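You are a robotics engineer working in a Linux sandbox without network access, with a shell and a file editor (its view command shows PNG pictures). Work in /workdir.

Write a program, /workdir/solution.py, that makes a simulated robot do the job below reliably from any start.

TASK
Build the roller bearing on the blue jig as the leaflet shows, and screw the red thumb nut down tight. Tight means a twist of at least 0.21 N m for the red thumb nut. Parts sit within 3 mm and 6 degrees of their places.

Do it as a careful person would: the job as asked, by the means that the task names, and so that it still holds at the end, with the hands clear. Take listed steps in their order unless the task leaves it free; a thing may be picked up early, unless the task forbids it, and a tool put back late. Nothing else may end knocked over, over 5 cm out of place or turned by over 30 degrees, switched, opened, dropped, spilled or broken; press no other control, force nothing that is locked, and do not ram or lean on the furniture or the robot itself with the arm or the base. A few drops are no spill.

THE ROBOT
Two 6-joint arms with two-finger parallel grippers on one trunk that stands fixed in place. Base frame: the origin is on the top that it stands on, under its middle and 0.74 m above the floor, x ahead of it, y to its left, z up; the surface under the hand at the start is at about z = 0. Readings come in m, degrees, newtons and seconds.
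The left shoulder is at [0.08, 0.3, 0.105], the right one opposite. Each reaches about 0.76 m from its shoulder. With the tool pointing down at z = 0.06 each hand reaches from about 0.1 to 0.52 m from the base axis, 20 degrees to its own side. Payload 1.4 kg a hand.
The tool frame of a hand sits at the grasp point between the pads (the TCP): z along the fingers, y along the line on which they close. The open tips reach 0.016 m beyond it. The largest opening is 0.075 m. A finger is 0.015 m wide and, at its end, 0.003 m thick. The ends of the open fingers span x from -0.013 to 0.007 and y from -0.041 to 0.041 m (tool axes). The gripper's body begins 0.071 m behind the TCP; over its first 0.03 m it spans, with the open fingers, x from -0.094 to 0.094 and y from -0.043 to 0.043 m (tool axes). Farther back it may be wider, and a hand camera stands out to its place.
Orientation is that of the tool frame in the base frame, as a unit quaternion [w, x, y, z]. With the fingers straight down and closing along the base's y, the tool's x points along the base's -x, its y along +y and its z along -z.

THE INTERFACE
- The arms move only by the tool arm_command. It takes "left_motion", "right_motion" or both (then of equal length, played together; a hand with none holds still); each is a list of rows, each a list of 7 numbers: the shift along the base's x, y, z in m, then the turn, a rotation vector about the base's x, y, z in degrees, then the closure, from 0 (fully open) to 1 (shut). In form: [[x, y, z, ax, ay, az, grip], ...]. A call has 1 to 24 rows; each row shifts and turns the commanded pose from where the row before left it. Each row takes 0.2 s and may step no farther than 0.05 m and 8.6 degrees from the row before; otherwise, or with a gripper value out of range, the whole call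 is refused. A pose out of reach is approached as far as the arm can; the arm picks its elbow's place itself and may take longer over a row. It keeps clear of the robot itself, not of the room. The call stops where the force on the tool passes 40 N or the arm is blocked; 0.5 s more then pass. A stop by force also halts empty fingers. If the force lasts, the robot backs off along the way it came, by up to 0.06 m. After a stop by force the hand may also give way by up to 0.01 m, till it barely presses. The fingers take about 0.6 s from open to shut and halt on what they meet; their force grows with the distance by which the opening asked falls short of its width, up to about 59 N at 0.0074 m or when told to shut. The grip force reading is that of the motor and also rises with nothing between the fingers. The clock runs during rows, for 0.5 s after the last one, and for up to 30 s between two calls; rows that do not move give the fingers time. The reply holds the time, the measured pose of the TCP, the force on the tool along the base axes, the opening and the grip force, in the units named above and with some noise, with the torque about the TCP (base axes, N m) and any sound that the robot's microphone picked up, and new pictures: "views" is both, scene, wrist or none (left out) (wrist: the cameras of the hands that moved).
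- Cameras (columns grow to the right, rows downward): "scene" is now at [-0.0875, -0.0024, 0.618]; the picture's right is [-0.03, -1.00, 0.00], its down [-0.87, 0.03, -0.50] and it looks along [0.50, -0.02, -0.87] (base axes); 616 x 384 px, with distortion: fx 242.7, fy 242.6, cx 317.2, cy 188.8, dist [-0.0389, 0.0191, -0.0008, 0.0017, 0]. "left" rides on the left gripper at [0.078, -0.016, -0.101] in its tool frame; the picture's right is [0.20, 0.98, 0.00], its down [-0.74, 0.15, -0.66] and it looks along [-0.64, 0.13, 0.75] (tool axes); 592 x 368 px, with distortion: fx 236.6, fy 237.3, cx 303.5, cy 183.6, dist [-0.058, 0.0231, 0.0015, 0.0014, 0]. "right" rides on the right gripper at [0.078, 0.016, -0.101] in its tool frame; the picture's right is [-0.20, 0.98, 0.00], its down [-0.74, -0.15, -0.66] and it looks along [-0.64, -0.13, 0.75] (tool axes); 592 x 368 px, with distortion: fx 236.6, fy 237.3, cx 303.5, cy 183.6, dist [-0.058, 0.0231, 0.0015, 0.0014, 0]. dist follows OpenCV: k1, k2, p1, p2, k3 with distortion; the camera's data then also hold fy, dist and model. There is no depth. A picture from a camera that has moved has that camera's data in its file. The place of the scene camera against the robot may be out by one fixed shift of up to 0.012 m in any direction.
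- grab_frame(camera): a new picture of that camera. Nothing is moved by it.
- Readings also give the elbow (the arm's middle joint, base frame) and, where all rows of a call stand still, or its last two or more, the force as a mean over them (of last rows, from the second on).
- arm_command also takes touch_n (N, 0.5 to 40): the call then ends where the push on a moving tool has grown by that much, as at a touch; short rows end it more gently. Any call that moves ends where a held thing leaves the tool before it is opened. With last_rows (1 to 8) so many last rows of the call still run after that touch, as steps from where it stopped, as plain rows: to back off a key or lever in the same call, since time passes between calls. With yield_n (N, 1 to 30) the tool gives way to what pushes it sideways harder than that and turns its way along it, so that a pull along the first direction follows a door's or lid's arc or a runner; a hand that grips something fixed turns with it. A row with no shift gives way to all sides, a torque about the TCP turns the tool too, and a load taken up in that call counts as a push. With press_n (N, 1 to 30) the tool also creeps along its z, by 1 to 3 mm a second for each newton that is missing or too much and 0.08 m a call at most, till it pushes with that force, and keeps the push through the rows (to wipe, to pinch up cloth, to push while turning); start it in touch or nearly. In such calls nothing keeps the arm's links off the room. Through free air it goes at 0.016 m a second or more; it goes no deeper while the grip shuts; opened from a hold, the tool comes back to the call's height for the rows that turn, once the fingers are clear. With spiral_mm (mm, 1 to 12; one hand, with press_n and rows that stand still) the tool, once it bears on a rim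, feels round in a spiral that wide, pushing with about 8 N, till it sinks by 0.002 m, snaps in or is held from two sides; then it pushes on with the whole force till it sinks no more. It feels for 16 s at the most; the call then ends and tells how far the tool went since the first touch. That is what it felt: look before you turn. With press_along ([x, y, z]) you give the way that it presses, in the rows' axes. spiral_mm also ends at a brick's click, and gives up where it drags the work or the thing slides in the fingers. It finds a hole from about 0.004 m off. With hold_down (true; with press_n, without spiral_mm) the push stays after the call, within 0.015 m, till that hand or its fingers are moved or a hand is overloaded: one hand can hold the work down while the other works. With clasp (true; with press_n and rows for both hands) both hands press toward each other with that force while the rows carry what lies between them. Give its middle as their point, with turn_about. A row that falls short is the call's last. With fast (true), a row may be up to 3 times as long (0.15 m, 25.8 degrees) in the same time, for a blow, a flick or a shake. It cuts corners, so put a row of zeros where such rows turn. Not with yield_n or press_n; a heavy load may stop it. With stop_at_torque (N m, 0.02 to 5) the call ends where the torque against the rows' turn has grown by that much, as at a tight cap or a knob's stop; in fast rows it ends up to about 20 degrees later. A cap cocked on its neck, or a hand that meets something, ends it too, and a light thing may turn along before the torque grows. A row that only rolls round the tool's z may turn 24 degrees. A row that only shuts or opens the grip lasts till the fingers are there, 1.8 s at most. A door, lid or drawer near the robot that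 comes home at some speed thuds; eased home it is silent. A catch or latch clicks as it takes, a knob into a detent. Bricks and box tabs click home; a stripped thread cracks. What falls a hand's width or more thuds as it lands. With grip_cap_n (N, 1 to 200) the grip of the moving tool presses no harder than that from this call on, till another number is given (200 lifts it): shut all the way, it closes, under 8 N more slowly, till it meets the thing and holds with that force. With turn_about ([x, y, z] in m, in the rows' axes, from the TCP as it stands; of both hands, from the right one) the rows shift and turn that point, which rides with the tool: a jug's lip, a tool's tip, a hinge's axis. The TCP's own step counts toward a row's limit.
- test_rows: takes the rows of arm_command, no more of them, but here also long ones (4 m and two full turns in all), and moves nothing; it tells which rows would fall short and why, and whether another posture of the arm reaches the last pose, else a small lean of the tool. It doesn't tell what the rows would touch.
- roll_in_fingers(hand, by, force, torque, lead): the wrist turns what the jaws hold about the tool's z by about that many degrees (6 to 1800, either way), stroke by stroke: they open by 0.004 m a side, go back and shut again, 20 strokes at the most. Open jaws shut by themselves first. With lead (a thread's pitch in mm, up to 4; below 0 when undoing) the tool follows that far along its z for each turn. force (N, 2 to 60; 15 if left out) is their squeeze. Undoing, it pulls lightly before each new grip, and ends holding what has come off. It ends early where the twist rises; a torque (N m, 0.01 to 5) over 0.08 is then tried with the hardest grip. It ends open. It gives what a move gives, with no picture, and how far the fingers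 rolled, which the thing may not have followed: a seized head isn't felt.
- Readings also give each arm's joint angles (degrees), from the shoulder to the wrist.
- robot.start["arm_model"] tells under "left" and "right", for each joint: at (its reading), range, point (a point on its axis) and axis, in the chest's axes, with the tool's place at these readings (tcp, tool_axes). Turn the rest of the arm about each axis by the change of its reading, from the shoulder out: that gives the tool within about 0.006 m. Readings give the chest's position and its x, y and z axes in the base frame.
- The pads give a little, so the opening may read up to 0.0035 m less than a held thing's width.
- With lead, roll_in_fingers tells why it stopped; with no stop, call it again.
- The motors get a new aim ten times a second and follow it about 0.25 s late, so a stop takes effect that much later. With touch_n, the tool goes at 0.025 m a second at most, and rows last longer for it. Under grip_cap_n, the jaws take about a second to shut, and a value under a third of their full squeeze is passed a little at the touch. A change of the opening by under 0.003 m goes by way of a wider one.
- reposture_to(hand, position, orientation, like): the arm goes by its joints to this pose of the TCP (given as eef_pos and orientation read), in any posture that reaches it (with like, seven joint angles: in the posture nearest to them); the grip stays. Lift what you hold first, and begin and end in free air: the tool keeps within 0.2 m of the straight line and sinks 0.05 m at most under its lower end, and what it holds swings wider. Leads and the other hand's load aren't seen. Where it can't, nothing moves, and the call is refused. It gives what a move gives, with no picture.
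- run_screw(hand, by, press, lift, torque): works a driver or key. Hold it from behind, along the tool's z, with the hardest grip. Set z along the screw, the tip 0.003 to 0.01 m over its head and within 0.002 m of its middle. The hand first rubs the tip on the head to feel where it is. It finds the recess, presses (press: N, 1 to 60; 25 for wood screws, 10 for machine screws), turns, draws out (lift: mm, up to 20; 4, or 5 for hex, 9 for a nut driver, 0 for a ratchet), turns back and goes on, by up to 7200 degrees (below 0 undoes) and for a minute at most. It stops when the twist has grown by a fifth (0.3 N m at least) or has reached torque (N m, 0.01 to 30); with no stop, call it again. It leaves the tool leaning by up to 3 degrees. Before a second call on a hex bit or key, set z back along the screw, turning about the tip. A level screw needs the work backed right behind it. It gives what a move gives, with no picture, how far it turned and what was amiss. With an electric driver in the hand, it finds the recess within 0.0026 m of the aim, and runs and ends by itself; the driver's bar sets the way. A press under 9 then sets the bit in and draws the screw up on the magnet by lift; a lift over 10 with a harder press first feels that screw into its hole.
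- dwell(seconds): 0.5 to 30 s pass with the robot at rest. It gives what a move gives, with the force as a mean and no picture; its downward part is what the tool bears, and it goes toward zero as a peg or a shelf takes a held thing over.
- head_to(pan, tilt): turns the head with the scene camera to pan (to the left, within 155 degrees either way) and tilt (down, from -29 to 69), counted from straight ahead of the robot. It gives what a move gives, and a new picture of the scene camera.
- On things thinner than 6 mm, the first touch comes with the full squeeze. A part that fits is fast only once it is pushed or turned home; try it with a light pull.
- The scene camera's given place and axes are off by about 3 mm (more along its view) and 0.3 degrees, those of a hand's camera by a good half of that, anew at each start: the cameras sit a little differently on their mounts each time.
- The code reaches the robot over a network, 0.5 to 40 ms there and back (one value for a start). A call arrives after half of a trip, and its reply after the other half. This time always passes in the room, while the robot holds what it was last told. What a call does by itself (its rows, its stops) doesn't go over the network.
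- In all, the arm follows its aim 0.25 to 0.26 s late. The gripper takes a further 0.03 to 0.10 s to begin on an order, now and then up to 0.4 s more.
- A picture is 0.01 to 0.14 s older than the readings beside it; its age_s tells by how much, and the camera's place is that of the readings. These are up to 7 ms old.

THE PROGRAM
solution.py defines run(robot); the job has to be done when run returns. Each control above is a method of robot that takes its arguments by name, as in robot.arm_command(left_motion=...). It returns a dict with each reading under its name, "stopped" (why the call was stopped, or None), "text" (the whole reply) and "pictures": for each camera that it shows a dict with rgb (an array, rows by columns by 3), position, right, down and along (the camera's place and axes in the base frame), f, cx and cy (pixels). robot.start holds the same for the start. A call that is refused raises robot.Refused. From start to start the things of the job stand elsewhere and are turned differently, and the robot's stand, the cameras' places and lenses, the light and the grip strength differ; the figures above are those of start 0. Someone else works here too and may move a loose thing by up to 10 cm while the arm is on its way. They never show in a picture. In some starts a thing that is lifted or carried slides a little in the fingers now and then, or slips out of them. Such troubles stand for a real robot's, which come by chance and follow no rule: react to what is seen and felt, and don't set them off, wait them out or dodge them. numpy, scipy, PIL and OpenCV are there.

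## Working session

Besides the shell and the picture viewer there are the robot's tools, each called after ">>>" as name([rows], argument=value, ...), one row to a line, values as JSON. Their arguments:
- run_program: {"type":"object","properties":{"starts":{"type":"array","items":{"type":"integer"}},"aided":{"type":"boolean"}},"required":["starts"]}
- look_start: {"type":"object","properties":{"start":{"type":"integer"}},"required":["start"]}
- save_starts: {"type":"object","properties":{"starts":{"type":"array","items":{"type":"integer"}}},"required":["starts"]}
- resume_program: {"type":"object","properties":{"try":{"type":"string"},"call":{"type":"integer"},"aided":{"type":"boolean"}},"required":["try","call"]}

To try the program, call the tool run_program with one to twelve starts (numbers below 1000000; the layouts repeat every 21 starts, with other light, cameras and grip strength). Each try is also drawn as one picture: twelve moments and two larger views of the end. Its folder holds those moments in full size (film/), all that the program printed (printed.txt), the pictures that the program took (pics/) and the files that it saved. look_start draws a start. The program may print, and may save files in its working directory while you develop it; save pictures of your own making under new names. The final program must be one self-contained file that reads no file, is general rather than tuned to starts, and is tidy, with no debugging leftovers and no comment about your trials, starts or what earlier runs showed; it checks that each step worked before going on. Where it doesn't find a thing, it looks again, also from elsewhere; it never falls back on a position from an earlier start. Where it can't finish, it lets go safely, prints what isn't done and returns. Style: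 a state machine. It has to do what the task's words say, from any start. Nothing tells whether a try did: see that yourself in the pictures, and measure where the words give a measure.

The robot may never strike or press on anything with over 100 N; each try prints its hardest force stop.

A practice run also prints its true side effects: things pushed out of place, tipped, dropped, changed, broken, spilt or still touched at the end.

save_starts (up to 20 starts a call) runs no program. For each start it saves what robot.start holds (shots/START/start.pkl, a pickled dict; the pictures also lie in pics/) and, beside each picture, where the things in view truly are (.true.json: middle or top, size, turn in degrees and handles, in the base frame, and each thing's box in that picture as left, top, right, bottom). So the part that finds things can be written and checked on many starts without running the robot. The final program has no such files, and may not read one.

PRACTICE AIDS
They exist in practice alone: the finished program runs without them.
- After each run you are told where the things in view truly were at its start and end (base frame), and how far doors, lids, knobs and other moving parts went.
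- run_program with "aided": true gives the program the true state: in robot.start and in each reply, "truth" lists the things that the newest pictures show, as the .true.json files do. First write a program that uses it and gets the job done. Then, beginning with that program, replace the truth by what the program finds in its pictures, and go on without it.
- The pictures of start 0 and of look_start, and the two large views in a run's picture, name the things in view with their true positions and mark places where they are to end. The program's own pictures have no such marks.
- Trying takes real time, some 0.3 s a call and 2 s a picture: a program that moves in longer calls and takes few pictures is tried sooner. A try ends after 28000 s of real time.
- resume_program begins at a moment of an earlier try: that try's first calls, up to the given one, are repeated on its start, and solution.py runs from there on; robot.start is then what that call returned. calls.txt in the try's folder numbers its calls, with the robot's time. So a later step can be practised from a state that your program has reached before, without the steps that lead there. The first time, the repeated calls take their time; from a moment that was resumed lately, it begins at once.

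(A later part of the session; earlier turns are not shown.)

```bash
cd /workdir && ls && wc -l src/*.py && ls runs | tail -20
```

```text
bak
build.py
callno.py
dev.py
ed.py
exp
mont.py
pics
runs
shots
solution.py
src
start0
sum.py
tr.sh
v
   203 src/a_kin.py
    76 src/b_view.py
   172 src/c_fit.py
   233 src/d_shapes.py
   116 src/e_survey.py
    43 src/f_body.py
   132 src/g_space.py
   165 src/h_arm.py
   144 src/i_calib.py
   130 src/j_parts.py
   160 src/k_hand.py
   182 src/l_bench.py
   309 src/m_plan.py
   500 src/n_job.py
  2565 total
040_start143
040_start144
040_start145
040_start146
040_start147
040_start148
040_start149
040_start8
041_start0
041_start1
041_start10
041_start11
041_start12
041_start13
041_start2
041_start3
041_start5
041_start6
041_start7
041_start9
```

```bash
cd /workdir && cat src/n_job.py
```

```text
# --------------------------------------------------------------------------
# The job
# --------------------------------------------------------------------------

HOVER, HOOK_PRESS = 7 * MM, 15 * MM
OVER_ROLLERS = ROLLER.seat + ROLLER.height + 4.5 * MM
PAD_SHIFTS = np.array([-5, -3.5, -2, 2, 3.5, 5]) * MM
FLEX = 0.15   # of how far a hand stays short of its aim, the share that the motors do not show
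SURVEY_PANS = (0, 45, -45)
NOWHERE = Pose((10.0, 0.0, 0.0))
SNUG, TIGHT = 0.25, 0.45   # N m as read, the wrist's friction included
NUT_GRIP_LEVEL, NUT_TURN_LEVEL = NUT.seat + 3 * MM, NUT.seat - 1 * MM
FREE_TURNS = 4   # the nut needs more than that to get from the stud's tip to the disc
MOST_SETBACKS, MOST_MOVES, MOST_SEARCHES, MOST_TRIES, MOST_TURNS = 10, 30, 2, 5, 12


class Aim:
    """Where to aim a held part, given that it may be off from where it seems, most of all along the line of sight."""

    def __init__(self, sight):
        draws = np.random.default_rng(0).standard_t(3, (2000, 4))
        self.errors = (0.45 * draws[:, :3] + 1.1 * draws[:, 3:] * sight) * MM
        self.weights, self.shift, self.tries = np.ones(len(draws)), np.zeros(3), 0

    def chances(self, shifts):
        """For each shift and each error, whether the part goes in."""
        return ramp(np.linalg.norm((shifts[:, None] + self.errors)[..., :2], axis=2), 1.4 * MM, 0.8 * MM)

    def landed(self, offset, rim):
        """Aim anew, as the part landed at offset from its entry; rim gives the height of what lies around that."""
        places = offset + self.errors
        self.weights *= 1 - 0.95 * self.chances(offset[None])[0]
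        if rim:
            self.weights /= 1 + ((places[:, 2] - rim(places)) / (0.7 * MM)) ** 2
        shifts = grid_shifts(4 * MM, 0.3 * MM)
        self.shift, self.tries = shifts[np.argmax(self.chances(shifts) @ self.weights)], self.tries + 1


class Step:
    """What has been tried for the part that comes next."""

    def __init__(self):
        self.setbacks = self.moves = self.searches = 0
        self.failed, self.outlooks = [], []
        self.turned, self.twists, self.stroke, self.grip = 0.0, [0.0], None, None

    def shuns(self, part):
        return sum(flat_distance(part.pose.p, place) < 0.01 for place in self.failed) > 1


class Job:
    """The state machine: each state is a method that returns the next one."""

    def __init__(self, robot):
        self.robot = robot
        self.hands = [Hand(robot, name) for name in SIDE]
        self.hand = self.bench = self.planner = self.move = self.stand = self.aim = None
        self.calibrated, self.step = [], Step()

    def run(self, state):
        while state:
            try:
                state = state()
            except (Setback, self.robot.Refused) as setback:
                print("Setback:", setback)
                self.step.setbacks += 1
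                if state in (self.approach, self.grasp):
                    self.planner.mishaps.append(self.move)
                state = self.recover if self.step.setbacks <= MOST_SETBACKS else self.give_up

    # ---- looking and travelling ------------------------------------------

    def scene(self, reply):
        view = View(reply["pictures"]["scene"])
        colour = view.bench_colour()
        view.balance(BENCH_GREEN if colour is None else colour)
        hide_stand(view)
        for hand in self.hands:
            hide_arm(view, hand.name, hand.arm.q, hand.arm.opening)
        return view

    def look(self):
        """The working hand's last picture, with its camera's pose checked against the jig."""
        hand = self.hand
        if hand.part and not hand.grips(hand.part.kind):
            raise Setback(f"the {hand.part.kind.name} slipped out")
        view, state = hand.view(), hand.arm.state
        covers = [(hand.eye.tool(*state) @ hand.held, hand.part.kind.tube)] if hand.part else []
        self.bench.sight(hand.eye, state, view, covers)
        hand.bias = view.pose @ hand.eye.camera(state).inv()
        return view

    def way(self, hand, start, goal, opening=None, margin=0.012):
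        """Legs from one posture to another, above the parts."""
        points = np.vstack([hand.points(), hand.points(opening)])
        way = find_way(self.planner.space(hand), hand.eye, start, goal, points, margin)
        if way is None:
            raise Setback(f"no free way for the {hand.name} arm")
        return [(q, BRISK) for q in way]

    def travel(self, hand, goal, opening=None, settle=2, margin=0.012):
        """Go to a posture, and take a picture there unless the arm is not to settle."""
        hand.bias = Pose()
        hand.arm.follow(self.way(hand, hand.arm.links, goal, opening, margin), opening, settle, look=settle > 0)

    def park(self, hand):
        if np.abs(hand.arm.q - park_posture(hand.name)).max() > 5 * DEG:
            self.travel(hand, park_posture(hand.name), FULL_OPENING, settle=0)
        hand.arm.forget_aim()

    def use(self, hand):
        """Make hand the working one; at its first use its arm is calibrated."""
        self.park(self.planner.other(hand))
        self.hand = hand
        if hand not in self.calibrated:
            shots = []
            for q in self.planner.sighting_postures(hand, 6):
                self.travel(hand, q, FULL_OPENING, settle=3, margin=0.025)
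                hand.check_mount()
                shots.append((hand.arm.state, hand.view()))
            if not self.bench.calibrate(hand.eye, shots):
                raise Setback(f"the {hand.name} camera did not find the jig")
            self.calibrated.append(hand)
        return hand

    # ---- handling ----------------------------------------------------------

    def far_ring(self):
        """(hand, part, poses of the tool) for drawing the next part nearer; None if it cannot be drawn."""
        for part in self.bench.loose:
            if part.kind is self.bench.next_kind and not self.step.shuns(part):
                for hand in sorted(self.hands, key=lambda hand: flat_distance(arm_base(hand.name), part.pose.p)):
                    tools = self.planner.drawing(hand, part)
                    if tools:
                        return hand, part, tools
        return None

    def descent(self):
        """The tool's pose at the part to be taken, and legs down to it, slow beside the part.

        Where the robot would meet its own body, the pads take the part off their middle.
        """
        move, hand, kind = self.move, self.hand, self.move.part.kind
        along, beside = unit(np.cross(move.grip.R[:, 1], UP)), kind.height - kind.pinch[2] + 8 * MM
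        planned = (move.grip.to_world(PAD) - kind.pinch) @ along
        for shift in [0.0] + sorted(PAD_SHIFTS - planned, key=abs):
            tool = move.pick.pose @ move.grip.shifted(along * shift)
            legs = hand.shaft(tool, [CARRY_LEVEL, beside])
            legs += legs[-1:] + hand.shaft(tool, [beside, 0.0], 2 * SLOW)
            if hand.arm.reaches(hand.arm.course(legs)[0]):
                return tool, legs
        raise Setback(f"the {kind.name} is too near the robot's body for this grip")

    def lift_to(self, stand):
        """Legs that lift the held part from where it is and take it above a stand."""
        hand = self.hand
        over_jig = flat_distance(hand.part_pose.p, self.bench.jig.p) < OUTER.radius
        legs = hand.lift((OVER_STUD if over_jig else CARRY_LEVEL) - hand.part_pose.p[2])
        hand.bias = Pose()
        return legs + self.way(hand, legs[-1][0], stand.above)

    def let_go(self, level, opening, look=False):
        """Open the fingers and lift their tips to a level."""
        hand = self.hand
        hand.hold(None, None)
        hand.arm.follow(hand.lift(level - hand.tip_level), min(opening, FULL_OPENING), 1 + look, look, open_first=True)

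    def put_down_here(self):
        hand = self.hand
        if hand.part:
            hand.arm.follow(hand.shaft(hand.tool, [0.0, -hand.part_pose.p[2]], SLOW), settle=2)

    def entry(self):
        """The pose at which the held part enters its place."""
        return Pose(self.bench.entry(self.hand.part.kind) + self.aim.shift, self.stand.pose.R)

    def hover(self, legs, level):
        """After legs, come from a level to just above the entry, from where the shoulder alone gets there."""
        hand, entry = self.hand, self.entry()
        tool = entry @ hand.held.inv()
        down = hand.shaft(tool, [level - entry.p[2], HOVER + 6 * MM, 0.0])
        posture = down.pop()[0]
        posture[1] += HOVER / joint_twists(hand.name, posture, entry.p)[2, 1]
        hand.arm.learn(*hand.arm.follow(legs + down + [(posture, GENTLE)], settle=3, look=True))

    def watch(self):
        """Measure the part in the fingers and those on the jig in the last picture."""
        hand, kind = self.hand, self.hand.part.kind
        view = self.look()
        if not hand.measure_held(view) and self.step.setbacks < 4:
            raise Setback(f"the {kind.name} has shifted in the fingers")
        if kind is not OUTER:
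            self.bench.watch_built(view, [(hand.part_pose, kind.tube)])

    def around_nut(self, yaws, level):
        """Legs that turn the hand about the stud."""
        tools = [Pose(self.bench.jig.p + UP * level, rot_z(yaw)) @ self.step.grip for yaw in yaws]
        return [(q, BRISK) for q in map(self.hand.posture, tools) if q is not None]

    def nut_yaws(self):
        """The yaws of the stroke that lie behind the hand and those that lie ahead of it."""
        stroke = self.step.stroke
        now = (self.hand.tool @ self.step.grip.inv()).yaw
        at = int(np.argmin(np.abs(wrap(np.array(stroke) - now))))
        return stroke[at::-1], stroke[at + 1:]

    def built_in(self, pose):
        self.bench.built.append(Part(self.bench.next_kind, pose))
        self.step = Step()
        return self.choose

    # ---- states ----------------------------------------------------------

    def begin(self):
        """Find the jig, the tray and the leaflet."""
        view = self.scene(self.robot.start)
        jig = find_jig(view)
        for pan in SURVEY_PANS:
            if jig is None:
                view = self.scene(self.robot.head_to(pan=pan / 2, tilt=52))
                jig = find_jig(view)
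        if jig is None:
            print("Not done: nothing is built, as the blue jig was not found.")
            return None
        self.bench = Bench(find_borders([view]), jig, find_tray(view), find_leaflet(view, jig) or NOWHERE,
                           [hand.eye for hand in self.hands])
        self.planner = Planner(self.bench, self.hands)
        for hand in self.hands:
            hand.check_mount()
        return self.survey

    def survey(self):
        """Find the loose parts with the head camera, the arms out of its way."""
        bench = self.bench
        for hand in self.hands:
            self.park(hand)
        views = [self.scene(self.robot.head_to(pan=pan, tilt=62)) for pan in SURVEY_PANS]
        if not self.calibrated:
            bench.leaflet = find_leaflet(views[0], bench.jig) or bench.leaflet
            bench.sight(bench.head, views[0].told, views[0], rough=True)
            self.use(self.planner.builder)
            bench.leaflet = upright(bench.leaflet.shifted(bench.head.x[:3]))
        for view in views:
            bench.sight(bench.head, view.told, view)
        bench.loose, bench.borders = [], find_borders(views)
        for view in views:
            bench.add(find_parts(view, bench.wanted(), (0.42, 0.0), (0.52, 0.8), bench.ground))
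        return self.choose

    def search(self):
        """Look for the next part: with the head camera, then from close by, outward from where a part went missing."""
        step = self.step
        if not step.outlooks:
            step.searches += 1
            step.failed, step.outlooks = [], self.planner.outlooks(self.bench.last_loss)
            return self.survey if step.searches <= MOST_SEARCHES else self.give_up
        hand, posture, place = step.outlooks.pop(0)
        self.travel(self.use(hand), posture, FULL_OPENING, margin=0.02)
        self.bench.refresh(self.look(), place, 0.16)
        return self.choose

    def choose(self):
        step = self.step
        if self.bench.next_kind is None:
            return self.finish
        self.move = self.planner.next_move(self.hand, [part for part in self.bench.loose if not step.shuns(part)])
        if self.move is None and not self.far_ring():
            return self.search
        step.moves += 1
        return self.give_up if step.moves > MOST_MOVES else self.approach if self.move else self.draw_near

    def draw_near(self):
        """Hook the shut fingertips into a ring that is too far to be taken, and draw it nearer."""
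        hand, part, tools = self.far_ring()
        self.travel(self.use(hand), hand.raised(tools[0], CARRY_LEVEL), 0.0)
        tools = part in self.bench.refresh(self.look(), part.pose.p) and self.planner.drawing(hand, part)
        self.step.failed.append(part.pose.p)
        self.bench.forget(part)
        if tools:
            legs = hand.shaft(tools[0], [0.03, -HOOK_PRESS], 2 * SLOW)
            legs += [leg for tool in tools for leg in hand.shaft(tool, [0.0, -HOOK_PRESS], 2 * SLOW)]
            hand.arm.follow(legs)
            self.let_go(OVER_STUD, 0.0, look=True)
            self.bench.refresh(self.look(), part.pose.p, 0.25)
        return self.choose

    def approach(self):
        """Go above the part, and see whether it is still there."""
        move, hand = self.move, self.use(self.move.hand)
        part, kind, expected = move.part, move.part.kind, move.part.pose.p
        if self.step.setbacks:
            hand.arm.forget_aim()
        self.travel(hand, move.pick.above, kind.widths[0])
        if part not in self.bench.refresh(self.look(), expected):
            self.step.failed.append(expected)
            self.bench.forget(part)
            return self.choose
        move.pick = part.kind is kind and self.planner.taking(hand, part, part.pose, move.grip, move.pick.pose)
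        return self.grasp if move.pick and flat_distance(expected, part.pose.p) < 0.015 else self.choose

    def grasp(self):
        move, hand = self.move, self.hand
        part, kind = move.part, move.part.kind
        tool, legs = self.descent()
        self.step.failed.append(part.pose.p)
        hand.arm.learn(*hand.arm.follow(legs, settle=2))
        if (hand.tool.p - tool.p)[2] < 9 * MM:
            hand.trim(hand.tool.to_world(PAD), tool.to_world(PAD), np.array([0.9, 1.3, 1.3]) * MM)
        if (hand.tool.p - tool.p)[2] > 4.5 * MM:
            raise Setback(f"the fingers did not get down beside the {kind.name}")
        hand.arm.set_opening(0.0, look=True)
        if not hand.grips(kind):
            raise Setback(f"the fingers missed the {kind.name}")
        self.step.failed.pop()
        self.bench.forget(part)
        view, across = self.look(), hand.tool.R[:, 1]
        hand.hold(part, hand.tool.inv() @ move.pick.pose.shifted(across * ((hand.tool.p - tool.p) @ across)))
        hand.measure_held(view, standing=True)
        return self.carry if move.direct else self.set_down

    def set_down(self):
        """Leave the held part on a free place of the bench."""
        hand, part = self.hand, self.hand.part
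        stand = self.planner.leaving(hand, part, hand.held.inv()) or self.planner.leaving(hand, part, self.move.grip)
        if stand is None:
            raise Setback(f"no place to leave the {part.kind.name}")
        hand.arm.follow(self.lift_to(stand), settle=2, look=True)
        self.bench.refresh(self.look(), stand.pose.p)
        if self.planner.free_room(part, stand.pose.p) < 8 * MM:
            raise Setback(f"the place for the {part.kind.name} is taken")
        tool = stand.pose @ hand.held.inv()
        hand.arm.follow(hand.shaft(tool, [CARRY_LEVEL, 6 * MM]) + hand.shaft(tool, [6 * MM, -2 * MM], SLOW), settle=2)
        part.pose, part.brought = upright(hand.part_pose @ Pose(UP * part.kind.height / 2)), True
        part.kind = ROLLER if abs(stand.pose.R[2, 0]) > 0.5 else part.kind
        self.let_go(CARRY_LEVEL + part.kind.pinch[2], hand.arm.opening + 2 * LET_GO)
        self.bench.loose.append(part)
        return self.choose

    def carry(self):
        hand, kind = self.hand, self.hand.part.kind
        self.stand = self.planner.entering(hand, kind, hand.held.inv()) or self.planner.entering(hand, kind, self.move.grip)
        if self.stand is None:
            raise Setback(f"the {kind.name} cannot be built in as it is held")
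        self.aim = Aim(self.stand.pose.R @ unit(hand.held.to_local(hand.eye.mount.p) - UP * kind.height / 2))
        legs = self.lift_to(self.stand)
        if kind is ROLLER:
            self.hover(legs + legs[-1:], OVER_STUD)
        else:
            hand.arm.follow(legs, settle=2, look=True)
            self.watch()
            self.hover([], hand.part_pose.p[2])
        return self.line_up

    def line_up(self):
        """Bring the part, as the camera shows it, level and straight above its entry."""
        hand = self.hand
        for _ in range(3):
            self.watch()
            pose, goal = hand.part_pose, self.entry().p
            if pose.R[2, 2] < np.cos(3 * DEG) or pose.p[2] < goal[2] + 2 * MM:
                self.hover([], pose.p[2])
            elif hand.trim(pose.p, goal, np.array([np.inf, 0.35, 0.3]) * MM) > 2.5 * MM:
                hand.arm.send([hand.arm.aim], look=True)
            else:
                break
        return self.insert

    def insert(self):
        """Lower the part gently; if it lands on a rim, lift it and line it up again."""
        hand, kind = self.hand, self.hand.part.kind
        entry = self.entry()
        tool = Pose(entry.p, hand.part_pose.R) @ hand.held.inv()
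        depth = kind.entry - kind.release + (2 * MM if kind.release == kind.seat else 0)
        if kind is ROLLER:
            depth = np.clip(hand.tip_level - (hand.part_pose.p - entry.p)[2] - OVER_ROLLERS, 7.5 * MM, depth)
        start = hand.arm.links + hand.swung(hand.part_pose.p, entry.p - UP * 2 * MM) * [0, 1, 0, 0, 0, 0]
        first = min(depth, (12 + 2 * self.aim.tries) * MM)
        hand.arm.follow([(start, SLOW)] + hand.shaft(tool, [-2 * MM, -first], SLOW), settle=2)
        offset = hand.part_pose.p - self.bench.entry(kind)
        if offset[2] > min(5 * MM - first, -3.2 * MM):
            self.aim.landed(offset + UP * FLEX * (offset[2] + first), self.bench.pocket_rim if kind is ROLLER else None)
            if self.aim.tries == MOST_TRIES:
                raise Setback(f"the {kind.name} did not go in")
            self.hover([], hand.part_pose.p[2])
            return self.line_up
        if depth > first:
            hand.arm.follow(hand.shaft(tool, [-first, -depth], 2 * SLOW), settle=2)
        if kind is not NUT:
            return self.release
        self.step.stroke, self.step.grip, self.step.twists = self.planner.stroke(hand, self.move.grip), hand.held.inv(), [0.0]
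        hand.hold(None, None)
        return self.screw

    def screw(self):
        """Turn the nut clockwise for one stroke, in shorter steps once it begins to bind."""
        arm, yaws, twists = self.hand.arm, self.nut_yaws()[1], self.step.twists
        while yaws and min(twists[-2:]) < TIGHT:
            count = 1 if twists[-1] > SNUG else 3 if self.step.turned > FREE_TURNS * 2 * np.pi else 16
            legs, yaws = self.around_nut(yaws[:count], NUT_TURN_LEVEL), yaws[count:]
            if legs:
                arm.follow(legs)
                twists.append(arm.reply[arm.name + "_ft_torque"][2])
                self.step.turned += len(legs) * STROKE_STEP
        if twists[-1] > SNUG:
            arm.send([arm.q + arm.lead(arm.q, 0)])
        if min(twists[-2:]) >= TIGHT:
            return self.release
        return self.regrip if self.step.turned < MOST_TURNS * 2 * np.pi else self.give_up

    def regrip(self):
        """Turn the open fingers back, and take the nut again."""
        hand, step = self.hand, self.step
        step.grip = self.move.grip
        hand.arm.follow(self.around_nut(self.nut_yaws()[0], NUT_GRIP_LEVEL), NUT.widths[0], settle=2, open_first=True)
        hand.arm.set_opening(0.0)
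        if not hand.grips(NUT):
            step.stroke = None
            raise Setback("the thumb nut is not on the stud")
        return self.screw

    def release(self):
        """Let go; beside a roller the fingers open only above its neighbours, which they would tip."""
        hand = self.hand
        if self.bench.next_kind is ROLLER and hand.tip_level < OVER_ROLLERS - 3 * MM:
            hand.arm.follow(hand.lift(OVER_ROLLERS - 1 * MM - hand.tip_level), settle=2)
        self.let_go(OVER_STUD, hand.arm.opening + LET_GO * (3 if self.step.stroke else 1), look=True)
        return self.inspect

    def inspect(self):
        """See whether the part that left the fingers over the jig sits in its place."""
        view = self.look()
        self.bench.watch_built(view, [])
        pose = self.bench.seated(view, self.bench.next_kind)
        if pose:
            return self.built_in(pose)
        self.bench.refresh(view, self.bench.jig.p, 0.2)
        return self.press

    def press(self):
        """Push the part home with the shut fingertips; where they stop tells whether it is there."""
        hand, kind = self.hand, self.bench.next_kind
        seat = self.bench.seat(kind)
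        top, proud = kind.seat + kind.height, np.inf
        for turn in (15, 195, 105, 285) if kind.face[0] else (0, 0):
            point = seat + heading(turn * DEG) * (kind.radius - 2.5 * MM) * (kind.face[0] > 0) + UP * kind.height
            stand, grip = self.planner.touching(hand, self.bench.jig.to_world(point))
            self.travel(hand, stand.above, 0.0)
            self.look()
            tool = stand.pose @ grip
            hand.arm.follow(hand.shaft(tool, [hand.tip_level - top, 0.015]) + hand.shaft(tool, [0.015, -0.014], SLOW), settle=2)
            before, proud = proud, hand.tip_level - top
            hand.arm.follow(hand.lift(max(OVER_STUD, top + 0.015) - hand.tip_level))
            if proud < -2.5 * MM:
                self.step.stroke = None
                return self.choose
            if max(proud, before if kind.face[0] else 0.0) < 2.5 * MM:
                return self.built_in(Pose(seat))
        raise Setback(f"the {kind.name} stands proud of its place")

    def recover(self):
        """Get clear of the work; a part that is still held is put down, to be taken anew."""
        hand = self.hand
        if hand is None:
            return self.survey
        if hand.part and hand.grips(hand.part.kind):
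            return self.set_down
        if self.step.stroke and hand.tip_level < STUD[3]:
            return self.regrip
        lost, over_jig = hand.part, flat_distance(hand.tool.to_world(PAD), self.bench.jig.p) < OUTER.radius + 0.02
        self.bench.last_loss = hand.tool.p if lost else self.bench.last_loss
        opening = self.move.part.kind.widths[0] if self.move and not over_jig else hand.arm.opening + LET_GO
        self.let_go(OVER_STUD, opening, look=True)
        if lost and over_jig:
            return self.inspect
        self.bench.refresh(self.look(), hand.tool.p, 0.2)
        return self.choose

    def finish(self):
        for hand in self.hands:
            self.park(hand)
        print("The bearing is built and the thumb nut is tight.")

    def give_up(self):
        """Put down what is held, get the hands clear, and tell what is left to do."""
        hand = self.hand
        ways_out = [self.set_down] if hand and hand.part and hand.grips(hand.part.kind) else []
        ways_out += [self.put_down_here, lambda: self.let_go(OVER_STUD, hand.arm.opening + 2 * LET_GO)] if hand else []
        for action in ways_out + [lambda each=each: self.park(each) for each in self.hands]:
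            try:
                action()
            except (Setback, self.robot.Refused) as setback:
                print("Setback:", setback)
        print("Not done:", ", ".join(kind.name for kind in STEPS[len(self.bench.built):]))


def run(robot):
    job = Job(robot)
    job.run(job.begin)
```

```bash
cd /workdir && cat src/j_parts.py src/k_hand.py src/l_bench.py
```

```text
# --------------------------------------------------------------------------
# The loose parts
# --------------------------------------------------------------------------


@dataclass(eq=False)
class Kind:
    """A kind of part.  Lengths are given in mm."""

    name: str
    shape: object   # its outline, see fit_outline
    cue: object     # its colour against the bench
    mass: float
    size: tuple     # radius and height
    face: tuple     # bore, radius and height of the flat ring by which it is spotted
    beside: tuple   # radii between which the bench shows around that ring
    pinch: tuple    # where the fingertips hold it: ahead of its axis, beside it, above its foot
    widths: tuple   # the opening on the way to it, the least and the most when it is held
    levels: tuple   # its foot above the jig's plate: where it enters, is let go, and is seated
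    turn: float = 0.0   # after what turn it looks the same; 0 if it is round
    close: object = None   # its outline on the jig, if that differs
    held: object = None    # its outline in the fingers, if that differs again

    def __post_init__(self):
        for name in ("size", "face", "beside", "pinch", "widths", "levels"):
            setattr(self, name, np.array(getattr(self, name)) * MM)
        self.close = self.close or self.shape
        self.held = self.held or self.close
        self.radius, self.height = self.size
        self.core = self.radius if self.face[0] else 7.5 * MM
        self.tube = (max(self.face[0] - 1 * MM, 0.0), self.radius, 0.0, self.height)
        self.entry, self.release, self.seat = self.levels + PLATE_TOP


INNER = Kind("inner ring", inner_ring_shape, STEEL, 0.29, (32.5, 31), (23, 28.5, 31), (35, 42),
             (0, 0, 11.5), (75, 53, 60), (44.5, 0, 0), held=partial(ring_silhouette, (27.9, 32.3, 31, 22.5, 0.3, 0.3)))
CAGE = Kind("cage", cage_shape, BRASS, 0.15, (41.5, 27), (32, 43, 12), (54, 62),
            (27.4, 0, 9), (75, 57, 67), (5, 0, 0), POCKET_STEP)
ROLLER = Kind("roller", roller_shape, STEEL, 0.035, (7.5, 25), (0, 6, 25), (11, 17),
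              (0, 0, 15.5), (32, 10, 16), (28, 17.5, 5), held=held_roller_shape)
OUTER = Kind("outer ring", outer_ring_shape, STEEL, 0.47, (50, 36), (45, 49.5, 36), (53, 59),
             (-4, 47.2, 20), (26, 1.5, 8), (30, 12, 0), held=partial(ring_silhouette, (50, 50, 36, 44.3, 0.9, 1.1)))
ANGLE = Kind("angle ring", angle_ring_shape, STEEL, 0.14, (32.5, 14), (23, 30, 12), (36, 43),
             (0, 0, 6.8), (75, 50, 66), (44.5, 31, 31), held=partial(ring_silhouette, (27.7, 32.5, 14, 22.5, 0.25, 0.75)))
DISC = Kind("clamp disc", disc_shape, BLACK, 0.17, (27, 10), (6, 23, 8), (32, 38),
            (0, 0, 2.2), (72, 48, 55), (69, 45, 45), close=close_disc_shape, held=held_disc_shape)
NUT = Kind("thumb nut", nut_shape, RED, 0.03, (15, 16), (5, 14, 12), (24, 30),
           (0, 0, 3.5), (50, 26, 34), (69, 60, 55), close=close_nut_shape)
FALLEN = Kind("fallen roller", fallen_roller_shape, BRIGHT, 0.035, (14, 15), (0, 7, 13), (17, 23),
              (0, 0, 2), (36, 10, 27), (0, 0, 0), np.pi)
KINDS = (OUTER, CAGE, INNER, ANGLE, DISC, NUT, ROLLER)
ROLLERS = (ROLLER, FALLEN)


class Part:
    """A part as it was last seen; pose is that of the middle of its foot."""

    def __init__(self, kind, pose, merit=1.0):
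        self.kind, self.pose, self.merit, self.brought = kind, pose, merit, False

    def obstacle(self):
        if self.kind is FALLEN:
            return capsule(*self.pose.to_world(block((-6 * MM, 6 * MM), [0], [ROLLER.radius])), 9 * MM)
        return column(self.pose.p, self.kind.radius, self.pose.p[2] + self.kind.height)


def spot(view, kind, middle, half, level):
    """The places on a level, best first, where the colours in a view suggest a kind of part."""
    plan = Plan(view, level + kind.face[2], middle, half)
    shade = plan.rgb @ kind.cue
    inside, beside = plan.ring(*kind.face[:2]), plan.ring(*kind.beside)
    shares = [plan.total(1, kernel) for kernel in (inside, beside)]
    score = (plan.mean(shade, inside, 0.01) - plan.mean(shade, beside, 0.01)) * (np.minimum(*shares) > 0.4)
    if not level:
        score *= ramp(plan.mean(plan.bench(), beside, 0.01), 0.15, 0.45)
    return [place + UP * level for place, _ in plan.peaks(score, 0.04, max(kind.radius / 2, 0.012), 40)]


def fit_part(view, kind, place, search=4 * MM):
    """The best fit of a part that stands near place."""
    pose = Pose(place)
    if kind.turn:
        shifts = grid_shifts(search + 2 * MM, 1.5 * MM)
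        pose = max((Pose(place, rot_z(turn)) for turn in np.arange(0, kind.turn, 5 * DEG)),
                   key=lambda p: match_scores(view, kind.shape(p.to_local(view.pose.p)).moved(p), shifts).max())
    depth = 1.5 * MM if kind.radius > 0.02 else 0.1 * MM
    spread = np.array([8 * MM, 8 * MM, depth, 0.005, 0.005, 0.1 if kind.turn else 1e-4])
    return fit_outline(view, kind.shape, pose, spread, search, reaches=(2.5, 2, 2), slack=1.1 * MM)


def identify(view, kind, place, search=4 * MM, expected=False):
    """The part of a kind that a view shows near place, or None."""
    fit = fit_part(view, kind, place, search)
    if fit.support > (0.6 if expected else 0.85 if kind in ROLLERS else 0.72) and fit.count >= (24 if kind is FALLEN else 14):
        return Part(kind, upright(fit.pose, place[2]), fit.support * min(1, fit.count / 24) * (0.9 if place[2] else 1))
    return None


def recognise(view, part):
    """A known part as a view shows it, or None; a roller may turn out to lie, or to stand."""
    found = [identify(view, part.kind, part.pose.p, 10 * MM, expected=True)]
    if part.kind in ROLLERS and not (found[0] and found[0].merit > 0.95):
        found.append(identify(view, FALLEN if part.kind is ROLLER else ROLLER, part.pose.p, 12 * MM))
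    return max(filter(None, found), key=lambda again: again.merit, default=None)


def find_parts(view, kinds, middle, half, ground, level=0.0):
    """The parts of these kinds that a view shows on a level around middle.

    ground(place) gives the level on which a part can stand there, or None.
    """
    found = []
    for kind in kinds:
        places = [place for place in spot(view, kind, middle, half, level) if ground(place) == level]
        if kind in ROLLERS:
            places = [place for place in places if all(flat_distance(place, big.pose.p) > big.kind.radius + 0.012
                                                       for big in found if big.kind not in ROLLERS)]
        found += filter(None, (identify(view, kind, place) for place in places[:{ROLLER: 20, FALLEN: 8}.get(kind, 3)]))
    return distinct(found)


def distinct(parts):
    """Of parts that would stand in the same place, the one that was seen best."""
    kept = []
    for part in sorted(parts, key=lambda p: (p.kind in ROLLERS, -p.merit)):
        if all(flat_distance(part.pose.p, other.pose.p) > part.kind.core + other.kind.core - 1.5 * MM for other in kept):
            kept.append(part)
    return kept


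# --------------------------------------------------------------------------
# A hand with its camera and what it holds
# --------------------------------------------------------------------------

PAD = np.array([0.0, 0.0, 11 * MM])
MOUNT_DOUBT = np.array([1.7 * MM] * 3 + [0.17 * DEG] * 3)
WRIST_RESERVE = 1.2 * DEG
SWUNG = [1, 3, 4]


def grip_pose(pinch, pitch):
    """The pose of the tool whose fingertips are at pinch."""
    R = tool_axes(0.0, pitch)
    lowest = ((finger_blocks(0.0)[0] - PAD) @ R.T)[:, 2].min()
    return Pose(pinch - UP * lowest - R @ PAD, R)


def part_points(kind):
    return np.vstack([circle_edge(r, z, STEEL, 12).points for r, z in
                      ((kind.radius, 0), (kind.radius / 2, 0), (kind.radius, kind.height))])


class Hand:
    """An arm, its camera and the part in its fingers.

    bias moves the calibrated pose of the tool to where the last picture put it;
    held is the pose of the part in the tool's frame.
    """

    def __init__(self, robot, name):
        self.name, self.arm = name, Arm(robot, name)
        self.told_mount = forward(name, self.arm.q).inv() @ View(robot.start["pictures"][name]).told
        self.eye = Eye(name, self.arm.q, self.told_mount)
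        self.bias, self.mounts, self.bench_colour = Pose(), [], BENCH_GREEN
        self.part = self.held = None

    @property
    def tool(self):
        return self.bias @ self.eye.tool(*self.arm.state)

    @property
    def part_pose(self):
        return self.tool @ self.held

    @property
    def tip_level(self):
        return self.tool.to_world(np.vstack(finger_blocks(self.arm.opening)))[:, 2].min()

    def grips(self, kind):
        """Whether the fingers stand as they do on a part of this kind."""
        return kind.widths[1] < self.arm.opening < kind.widths[2]

    def hold(self, part, held):
        self.part, self.held = part, held
        self.arm.load = (part.kind.mass, held.to_world(UP * part.kind.height / 2)) if part else NO_LOAD

    def points(self, opening=None):
        points = hand_points(self.name, self.arm.opening if opening is None else opening)
        return np.vstack([points, self.held.to_world(part_points(self.part.kind))]) if self.part else points

    def view(self):
        """The picture that came with the last move."""
        view = View(self.arm.reply["pictures"][self.name], self.eye.camera(self.arm.state))
        colour = view.bench_colour()
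        self.bench_colour = self.bench_colour if colour is None else colour
        hide_hand(view, self.eye.tool(*self.arm.state), self.arm.opening)
        return view.balance(self.bench_colour)

    def check_mount(self):
        """Measure the camera's seat on the hand by the open fingers in its picture."""
        view, fingers = self.view(), finger_shape(self.arm.opening)
        view.pose, view.hidden = self.told_mount, view.hidden * 0
        fit = fit_outline(view, lambda eye: fingers, Pose(), MOUNT_DOUBT, pivot=view.pose.p, reaches=(6, 4, 2.5, 1.5, 1.5))
        if fit.support > 0.85:
            self.mounts.append(self.told_mount.twist_to(fit.pose.inv() @ self.told_mount))
            self.eye.first_mount = self.told_mount.nudged(np.median(self.mounts, axis=0))

    def measure_held(self, view, standing=False):
        """Measure the part in the fingers, which may still stand on the bench, and tell whether it was made out.

        A ring may sit higher or lower between the pads than thought; a roller is too small to tell that from a shift.
        """
        tool, kind, fits = self.tool, self.part.kind, []
        small = kind in ROLLERS
        for slide in (None,) if small else (None, 0, -3, 3, 6, 9):
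            wide = slide is not None
            shift = [2 if wide else 1.2 if standing else 0.5] * 2 + [0.3 if small else 2 if wide else 1]
            tilt = [0.2, 0.2] if standing else [2 if kind is OUTER else 0.2, 0.3 if small else 3 if wide else 1]
            doubt = np.r_[shift, tilt, 2 if standing and kind.turn else 0.2] * np.repeat([MM, DEG], 3)
            fit = fit_outline(view, kind.held, self.part_pose.shifted(-UP * (slide or 0) * MM), np.kron(np.eye(2), tool.R) * doubt,
                              5 * MM * wide, pivot=tool.to_world(PAD))
            fits.append((fit.support - 0.08 * wide, fit.pose))
            if fit.support > 0.9:
                break
        support, pose = max(fits, key=lambda fit: fit[0])
        if support > (0.7 if small and not standing else 0.5):
            self.held = tool.inv() @ pose
        return support > (0.47 if small else 0.62)

    def posture(self, tool, exact=True):
        """The posture that puts the tool at a pose; None if the arm cannot take it."""
        if exact:
            q = self.eye.posture(self.bias.inv() @ tool, 0, self.arm.load)
        else:
            q = inverse(self.name, self.eye.foot.inv() @ tool)
            q = None if q is None else q - self.eye.zeros
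        return q if joint_room(q) > (0 if exact else WRIST_RESERVE) else None

    def raised(self, tool, height, exact=True):
        """The posture with the tool so much higher, leaning outward if the wrist needs that."""
        pad = Pose(tool.to_world(PAD))
        across = unit(np.cross(pad.p - arm_base(self.name), UP))
        for lean in np.arange(0, 0.01 + abs(height) * 0.3 / MM, 1.5) * DEG:
            for sign in (1, -1):
                q = self.posture(pad.nudged(np.r_[UP * height, across * lean * sign]) @ pad.inv() @ tool, exact)
                if joint_room(q) > min(WRIST_RESERVE, height * 0.1 * DEG / MM):
                    return q
        return None

    def shaft(self, tool, heights, pace=GENTLE):
        """Legs along the vertical through a pose of the tool, by way of these heights above it."""
        heights = [h for a, b in zip(heights, heights[1:]) for h in np.linspace(a, b, 2 + int(abs(b - a) / 0.019))[1:]]
        legs = [(self.raised(tool, height), pace) for height in heights]
        if any(q is None for q, _ in legs):
            raise Setback(f"the {self.name} arm cannot go straight up or down there")
        return legs

    def lift(self, height):
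        """Legs that lift the tool: straight up if the arm can, else by the shoulder alone."""
        try:
            return self.shaft(self.tool, [0.0, max(height, 1 * MM)])
        except Setback:
            links = self.arm.links
            return [(links + np.eye(6)[1] * height / joint_twists(self.name, links, self.tool.p)[2, 1], GENTLE)]

    def swung(self, point, goal):
        """Turns of shoulder and wrist that bring a point that rides on the tool to goal."""
        links, turn = self.arm.links, np.zeros(6)
        start = self.eye.tool(links, 0, self.arm.load)
        local = self.tool.to_local(point)
        for _ in range(3):
            now = self.eye.tool(links + turn, 0, self.arm.load).to_world(local)
            slope = joint_twists(self.name, links + turn, now)[:3, SWUNG]
            turn[SWUNG] += np.linalg.solve(slope, goal - point - (now - start.to_world(local)))
        return turn

    def trim(self, point, goal, tolerances):
        """Bring a point to goal by shoulder, wrist pitch and wrist yaw, each within its tolerance in m.

        Returns how far the wrist had to move it.
        """
        turn, limits = self.swung(point, goal), np.full(6, np.inf)
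        levers = np.linalg.norm(joint_twists(self.name, self.arm.q, point)[:3, SWUNG], axis=0)
        limits[SWUNG] = tolerances / levers
        if joint_room(self.arm.links + turn) < -1 * DEG or np.abs(turn[3:]).max() > 4 * DEG:
            raise Setback(f"the {self.name} hand is too far off its place")
        self.arm.trim(self.arm.links + turn, limits)
        return np.linalg.norm((turn[SWUNG] * levers)[1:])


# --------------------------------------------------------------------------
# What is known of the bench
# --------------------------------------------------------------------------

ROUGH_SIGHT = np.array([0.02] * 3 + [0.06] * 3)
FINE_SIGHT = np.array([3 * MM] * 3 + [1 * DEG] * 3)
NEARBY = 0.12
BEARING = (0.0, 46 * MM, PLATE_TOP, 46 * MM)
POCKET_ORDER = (0, 6, 3, 9, 1, 7, 4, 10, 2, 8, 5, 11)
STEPS = (INNER, CAGE) + (ROLLER,) * POCKETS + (OUTER, ANGLE, DISC, NUT)


class Bench:
    """Its borders, the jig, the tray, the leaflet, the loose parts and those that are built in.

    The poses of the built parts are given in the jig's frame.
    """

    def __init__(self, borders, jig, tray, leaflet, eyes):
        self.marks = [Mark(jig, jig_shape)] + ([Mark(tray, tray_shape)] if tray else [])
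        self.borders, self.leaflet, self.head = borders, leaflet, HeadEye()
        self.calibration = Calibration(eyes + [self.head] + self.marks)
        self.loose, self.built, self.last_loss = [], [], jig.p

    @property
    def jig(self):
        return self.marks[0].pose

    @property
    def next_kind(self):
        return STEPS[len(self.built)] if len(self.built) < len(STEPS) else None

    def seat(self, kind):
        """Where the next part of a kind belongs, in the jig's frame."""
        place = self.built[:2][-1].pose.p if kind in (CAGE, OUTER) else np.zeros(3)
        if kind is ROLLER:
            place = self.built[1].pose.to_world(heading(POCKET_ORDER[len(self.built) - 2] * POCKET_STEP) * (PITCH_RADIUS + 0.2 * MM))
        return np.array([place[0], place[1], kind.seat])

    def entry(self, kind):
        """Where the next part of a kind enters its place, in the base frame."""
        return self.jig.to_world(self.seat(kind) * [1, 1, 0] + UP * kind.entry)

    def pocket_rim(self, offsets):
        """How high above its entry a roller lands at these offsets from it: on the inner ring or on the prongs."""
        outward = offsets @ unit((self.entry(ROLLER) - self.jig.p) * [1, 1, 0])
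        return PLATE_TOP - ROLLER.entry + np.where(outward < -1.1 * MM, INNER.height, CAGE_TOP)

    def standing(self):
        """Every part with its pose in the base frame."""
        return [(part, part.pose) for part in self.loose] + [(part, self.jig @ part.pose) for part in self.built]

    def covers(self, without=None):
        return [(pose, part.kind.tube) for part, pose in self.standing() if part is not without]

    def inside(self, places):
        """How far the places lie within the bench's borders."""
        return -(places[..., :2] @ self.borders[:, :2].T + self.borders[:, 2]).max(-1)

    def ground(self, place):
        """The level on which a loose part would stand at a place; None where none can."""
        ahead, aside, _ = self.leaflet.to_local(place)
        on_robot = any((np.abs(place - arm_base(hand))[:2] < [0.045, 0.107]).all() for hand in SIDE)
        if (on_robot or np.linalg.norm(place) < TRUNK_FOOT or flat_distance(place, self.jig.p) < CAGE.radius + 4 * MM
                or (ahead > 0 and abs(aside) < LEAFLET_HALF * (1 + 4 * ahead))):
            return None
        inside = max((half - np.abs(mark.pose.to_local(place)[:2])).min() for mark, half in zip(self.marks, (PLATE_HALF, TRAY_HALF)))
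        return PLATE_TOP if inside > 0 else 0.0 if inside < -4 * MM else None

    def space(self, fine=False, without=None, floor=-0.01):
        """The obstacles: all the parts (without the one to be taken) if fine, else a level above them."""
        jig = self.jig.p
        things = [leaflet_wedge(self.leaflet, 0.01)]
        if not fine:
            return Space(CLUTTER_TOP, things + [column(jig, OUTER.radius, OUTER.seat + OUTER.height),
                                                column(jig, INNER.radius, DISC.seat + DISC.height), column(jig, NUT.radius, STUD[3])])
        things += [slab(mark.pose, half, PLATE_TOP) for mark, half in zip(self.marks, (PLATE_HALF, TRAY_HALF))]
        things += [column(jig, tube[1], tube[3]) for tube in (POST, STUD)]
        if without and self.built:
            things.append(column(jig, PITCH_RADIUS + ROLLER.radius, INNER.seat + INNER.height))
        return Space(floor, things + [part.obstacle() for part in self.loose if part is not without])

    def calibrate(self, eye, shots):
        """Find an arm's errors from (state, view) of the marks, and tell whether that worked.

        The zeros of the wrist may be far out, so they are searched for first.
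        """
        def match(zeros):
            eye.first_zeros, total = np.r_[0, 0, 0, zeros, 0], 0.0
            for (state, view), edges in zip(shots, outlines):
                view.pose = eye.camera(state)
                total += match_scores(view, edges, np.zeros((1, 3)), 8)[0]
            return total

        outlines = [joined([mark.shape(mark.pose.to_local(view.pose.p)).moved(mark.pose) for mark in self.marks]) for _, view in shots]
        match(max(product(np.arange(-12, 12.1, 1.5) * DEG, np.arange(-10, 10.1, 2) * DEG), key=match))
        for _ in range(2):
            missed = []
            for state, view in shots:
                view.pose = eye.camera(state)
                missed += [] if self.sight(eye, state, view, rough=True) else [(state, view)]
                self.calibration.refine()
            shots = missed
        return sum(sighting[0] is eye for sighting in self.calibration.sightings) >= 4

    def sight(self, eye, state, view, covers=(), rough=False):
        """Check a camera against the jig and the tray, set the view's pose right, and tell whether either was seen."""
        covers, seen = self.covers() + list(covers), None
        for mark in self.marks[::-1]:
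            near = [cover for cover in covers if flat_distance(cover[0].p, mark.pose.p) < 0.2]
            fit = (fit_outline(view, mark.shape, mark.pose, ROUGH_SIGHT, 0.025, covers=near, reaches=(8, 5, 3, 2, 1.5, 1.5)) if rough
                   else fit_outline(view, mark.shape, mark.pose, FINE_SIGHT, covers=near, reaches=(4, 2, 1.5, 1.5)))
            if fit.support > 0.8 and fit.count > (50 if rough else 30):
                seen = self.calibration.add(eye, state, mark, view, fit)
        view.pose = seen or eye.camera(state)
        return seen is not None

    def in_plain_sight(self, view, part):
        rim = circle_edge(part.kind.radius, part.kind.height, STEEL, 12).points + part.pose.p
        return view.shows(view.project(rim), 4).all() and not any(
            behind(pose.to_local(rim), pose.to_local(view.pose.p), tube).any() for pose, tube in self.covers(part))

    def refresh(self, view, middle, half=NEARBY):
        """Bring the loose parts around middle up to date with a view; returns the known ones in it."""
        seen = []
        for part in [part for part in self.loose if flat_distance(part.pose.p, middle) < half]:
            again = recognise(view, part)
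            if again:
                part.kind, part.pose, part.merit = again.kind, again.pose, max(again.merit, part.merit)
                seen.append(part)
            elif self.in_plain_sight(view, part):
                self.forget(part)
                self.last_loss = part.pose.p
            elif part.kind in ROLLERS:
                part.merit = 0.0

        def ground(place):
            taken = any(flat_distance(place, part.pose.p) < part.kind.core + 6 * MM for part in self.loose if part.merit)
            hidden = behind((place + UP * 0.02 - self.jig.p)[None], view.pose.p - self.jig.p, BEARING)[0]
            return None if taken or hidden else self.ground(place)

        kinds = self.wanted() + [FALLEN] * (ROLLER in self.wanted())
        self.add(find_parts(view, kinds, middle, (half, half), ground))
        self.add(find_parts(view, [kind for kind in kinds if kind.radius < 0.02], middle, (half, half), ground, PLATE_TOP))
        return seen

    def forget(self, part):
        self.loose = [other for other in self.loose if other is not part]

    def watch_built(self, view, covers):
        """Follow the small shifts on the jig of what the next part has to fit: the inner ring, then the cage."""
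        if 0 < len(self.built) <= 2 + POCKETS:
            part = self.built[:2][-1]
            shape = partial(filled_cage_shape, POCKET_ORDER[:len(self.built) - 2]) if part.kind is CAGE else part.kind.shape
            covers = covers + [(self.jig, POST), (self.jig, STUD)] + [(self.jig @ self.built[0].pose, INNER.tube)] * (part.kind is CAGE)
            spread = np.array([1 * MM, 1 * MM, 0.1 * MM, 1e-3, 1e-3, 2 * DEG if part.kind.turn else 1e-4])
            fit = fit_outline(view, shape, self.jig @ part.pose, spread, covers=covers, reaches=(4, 2.5, 1.5, 1.5))
            if fit.support > 0.5 and fit.count > 25:
                part.pose = upright(self.jig.inv() @ fit.pose, part.pose.p[2])

    def seated(self, view, kind):
        """The pose on the jig of the next part, if a view shows it in its place."""
        pose = self.jig @ Pose(self.seat(kind))
        spread = np.array([1 * MM, 1 * MM, 0.2 * MM, 1e-3, 1e-3, 3 * DEG if kind.turn else 1e-4])
        covers = [(self.jig, tube) for tube in (POST, STUD) if tube[3] > kind.seat + kind.height]
        fit = fit_outline(view, kind.close, pose, spread, covers=covers, reaches=(4, 2.5, 1.5, 1.5), slack=0.7 * MM)
        if fit.support > 0.7 and fit.count >= 12 and flat_distance(fit.pose.p, pose.p) < 1.8 * MM:
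            return upright(self.jig.inv() @ fit.pose, kind.seat)
        return None

    def wanted(self):
        return [kind for kind in KINDS if kind in STEPS[len(self.built):]]

    def add(self, parts):
        """Take in newly seen parts; there is but one of each kind, except for the rollers."""
        for part in parts:
            rivals = [other for other in self.loose if other.kind is part.kind and part.kind not in ROLLERS]
            if all(part.merit > min(other.merit, 0.9) for other in rivals):
                self.loose = [other for other in self.loose if other not in rivals] + [part]
        self.loose = distinct(self.loose)
```

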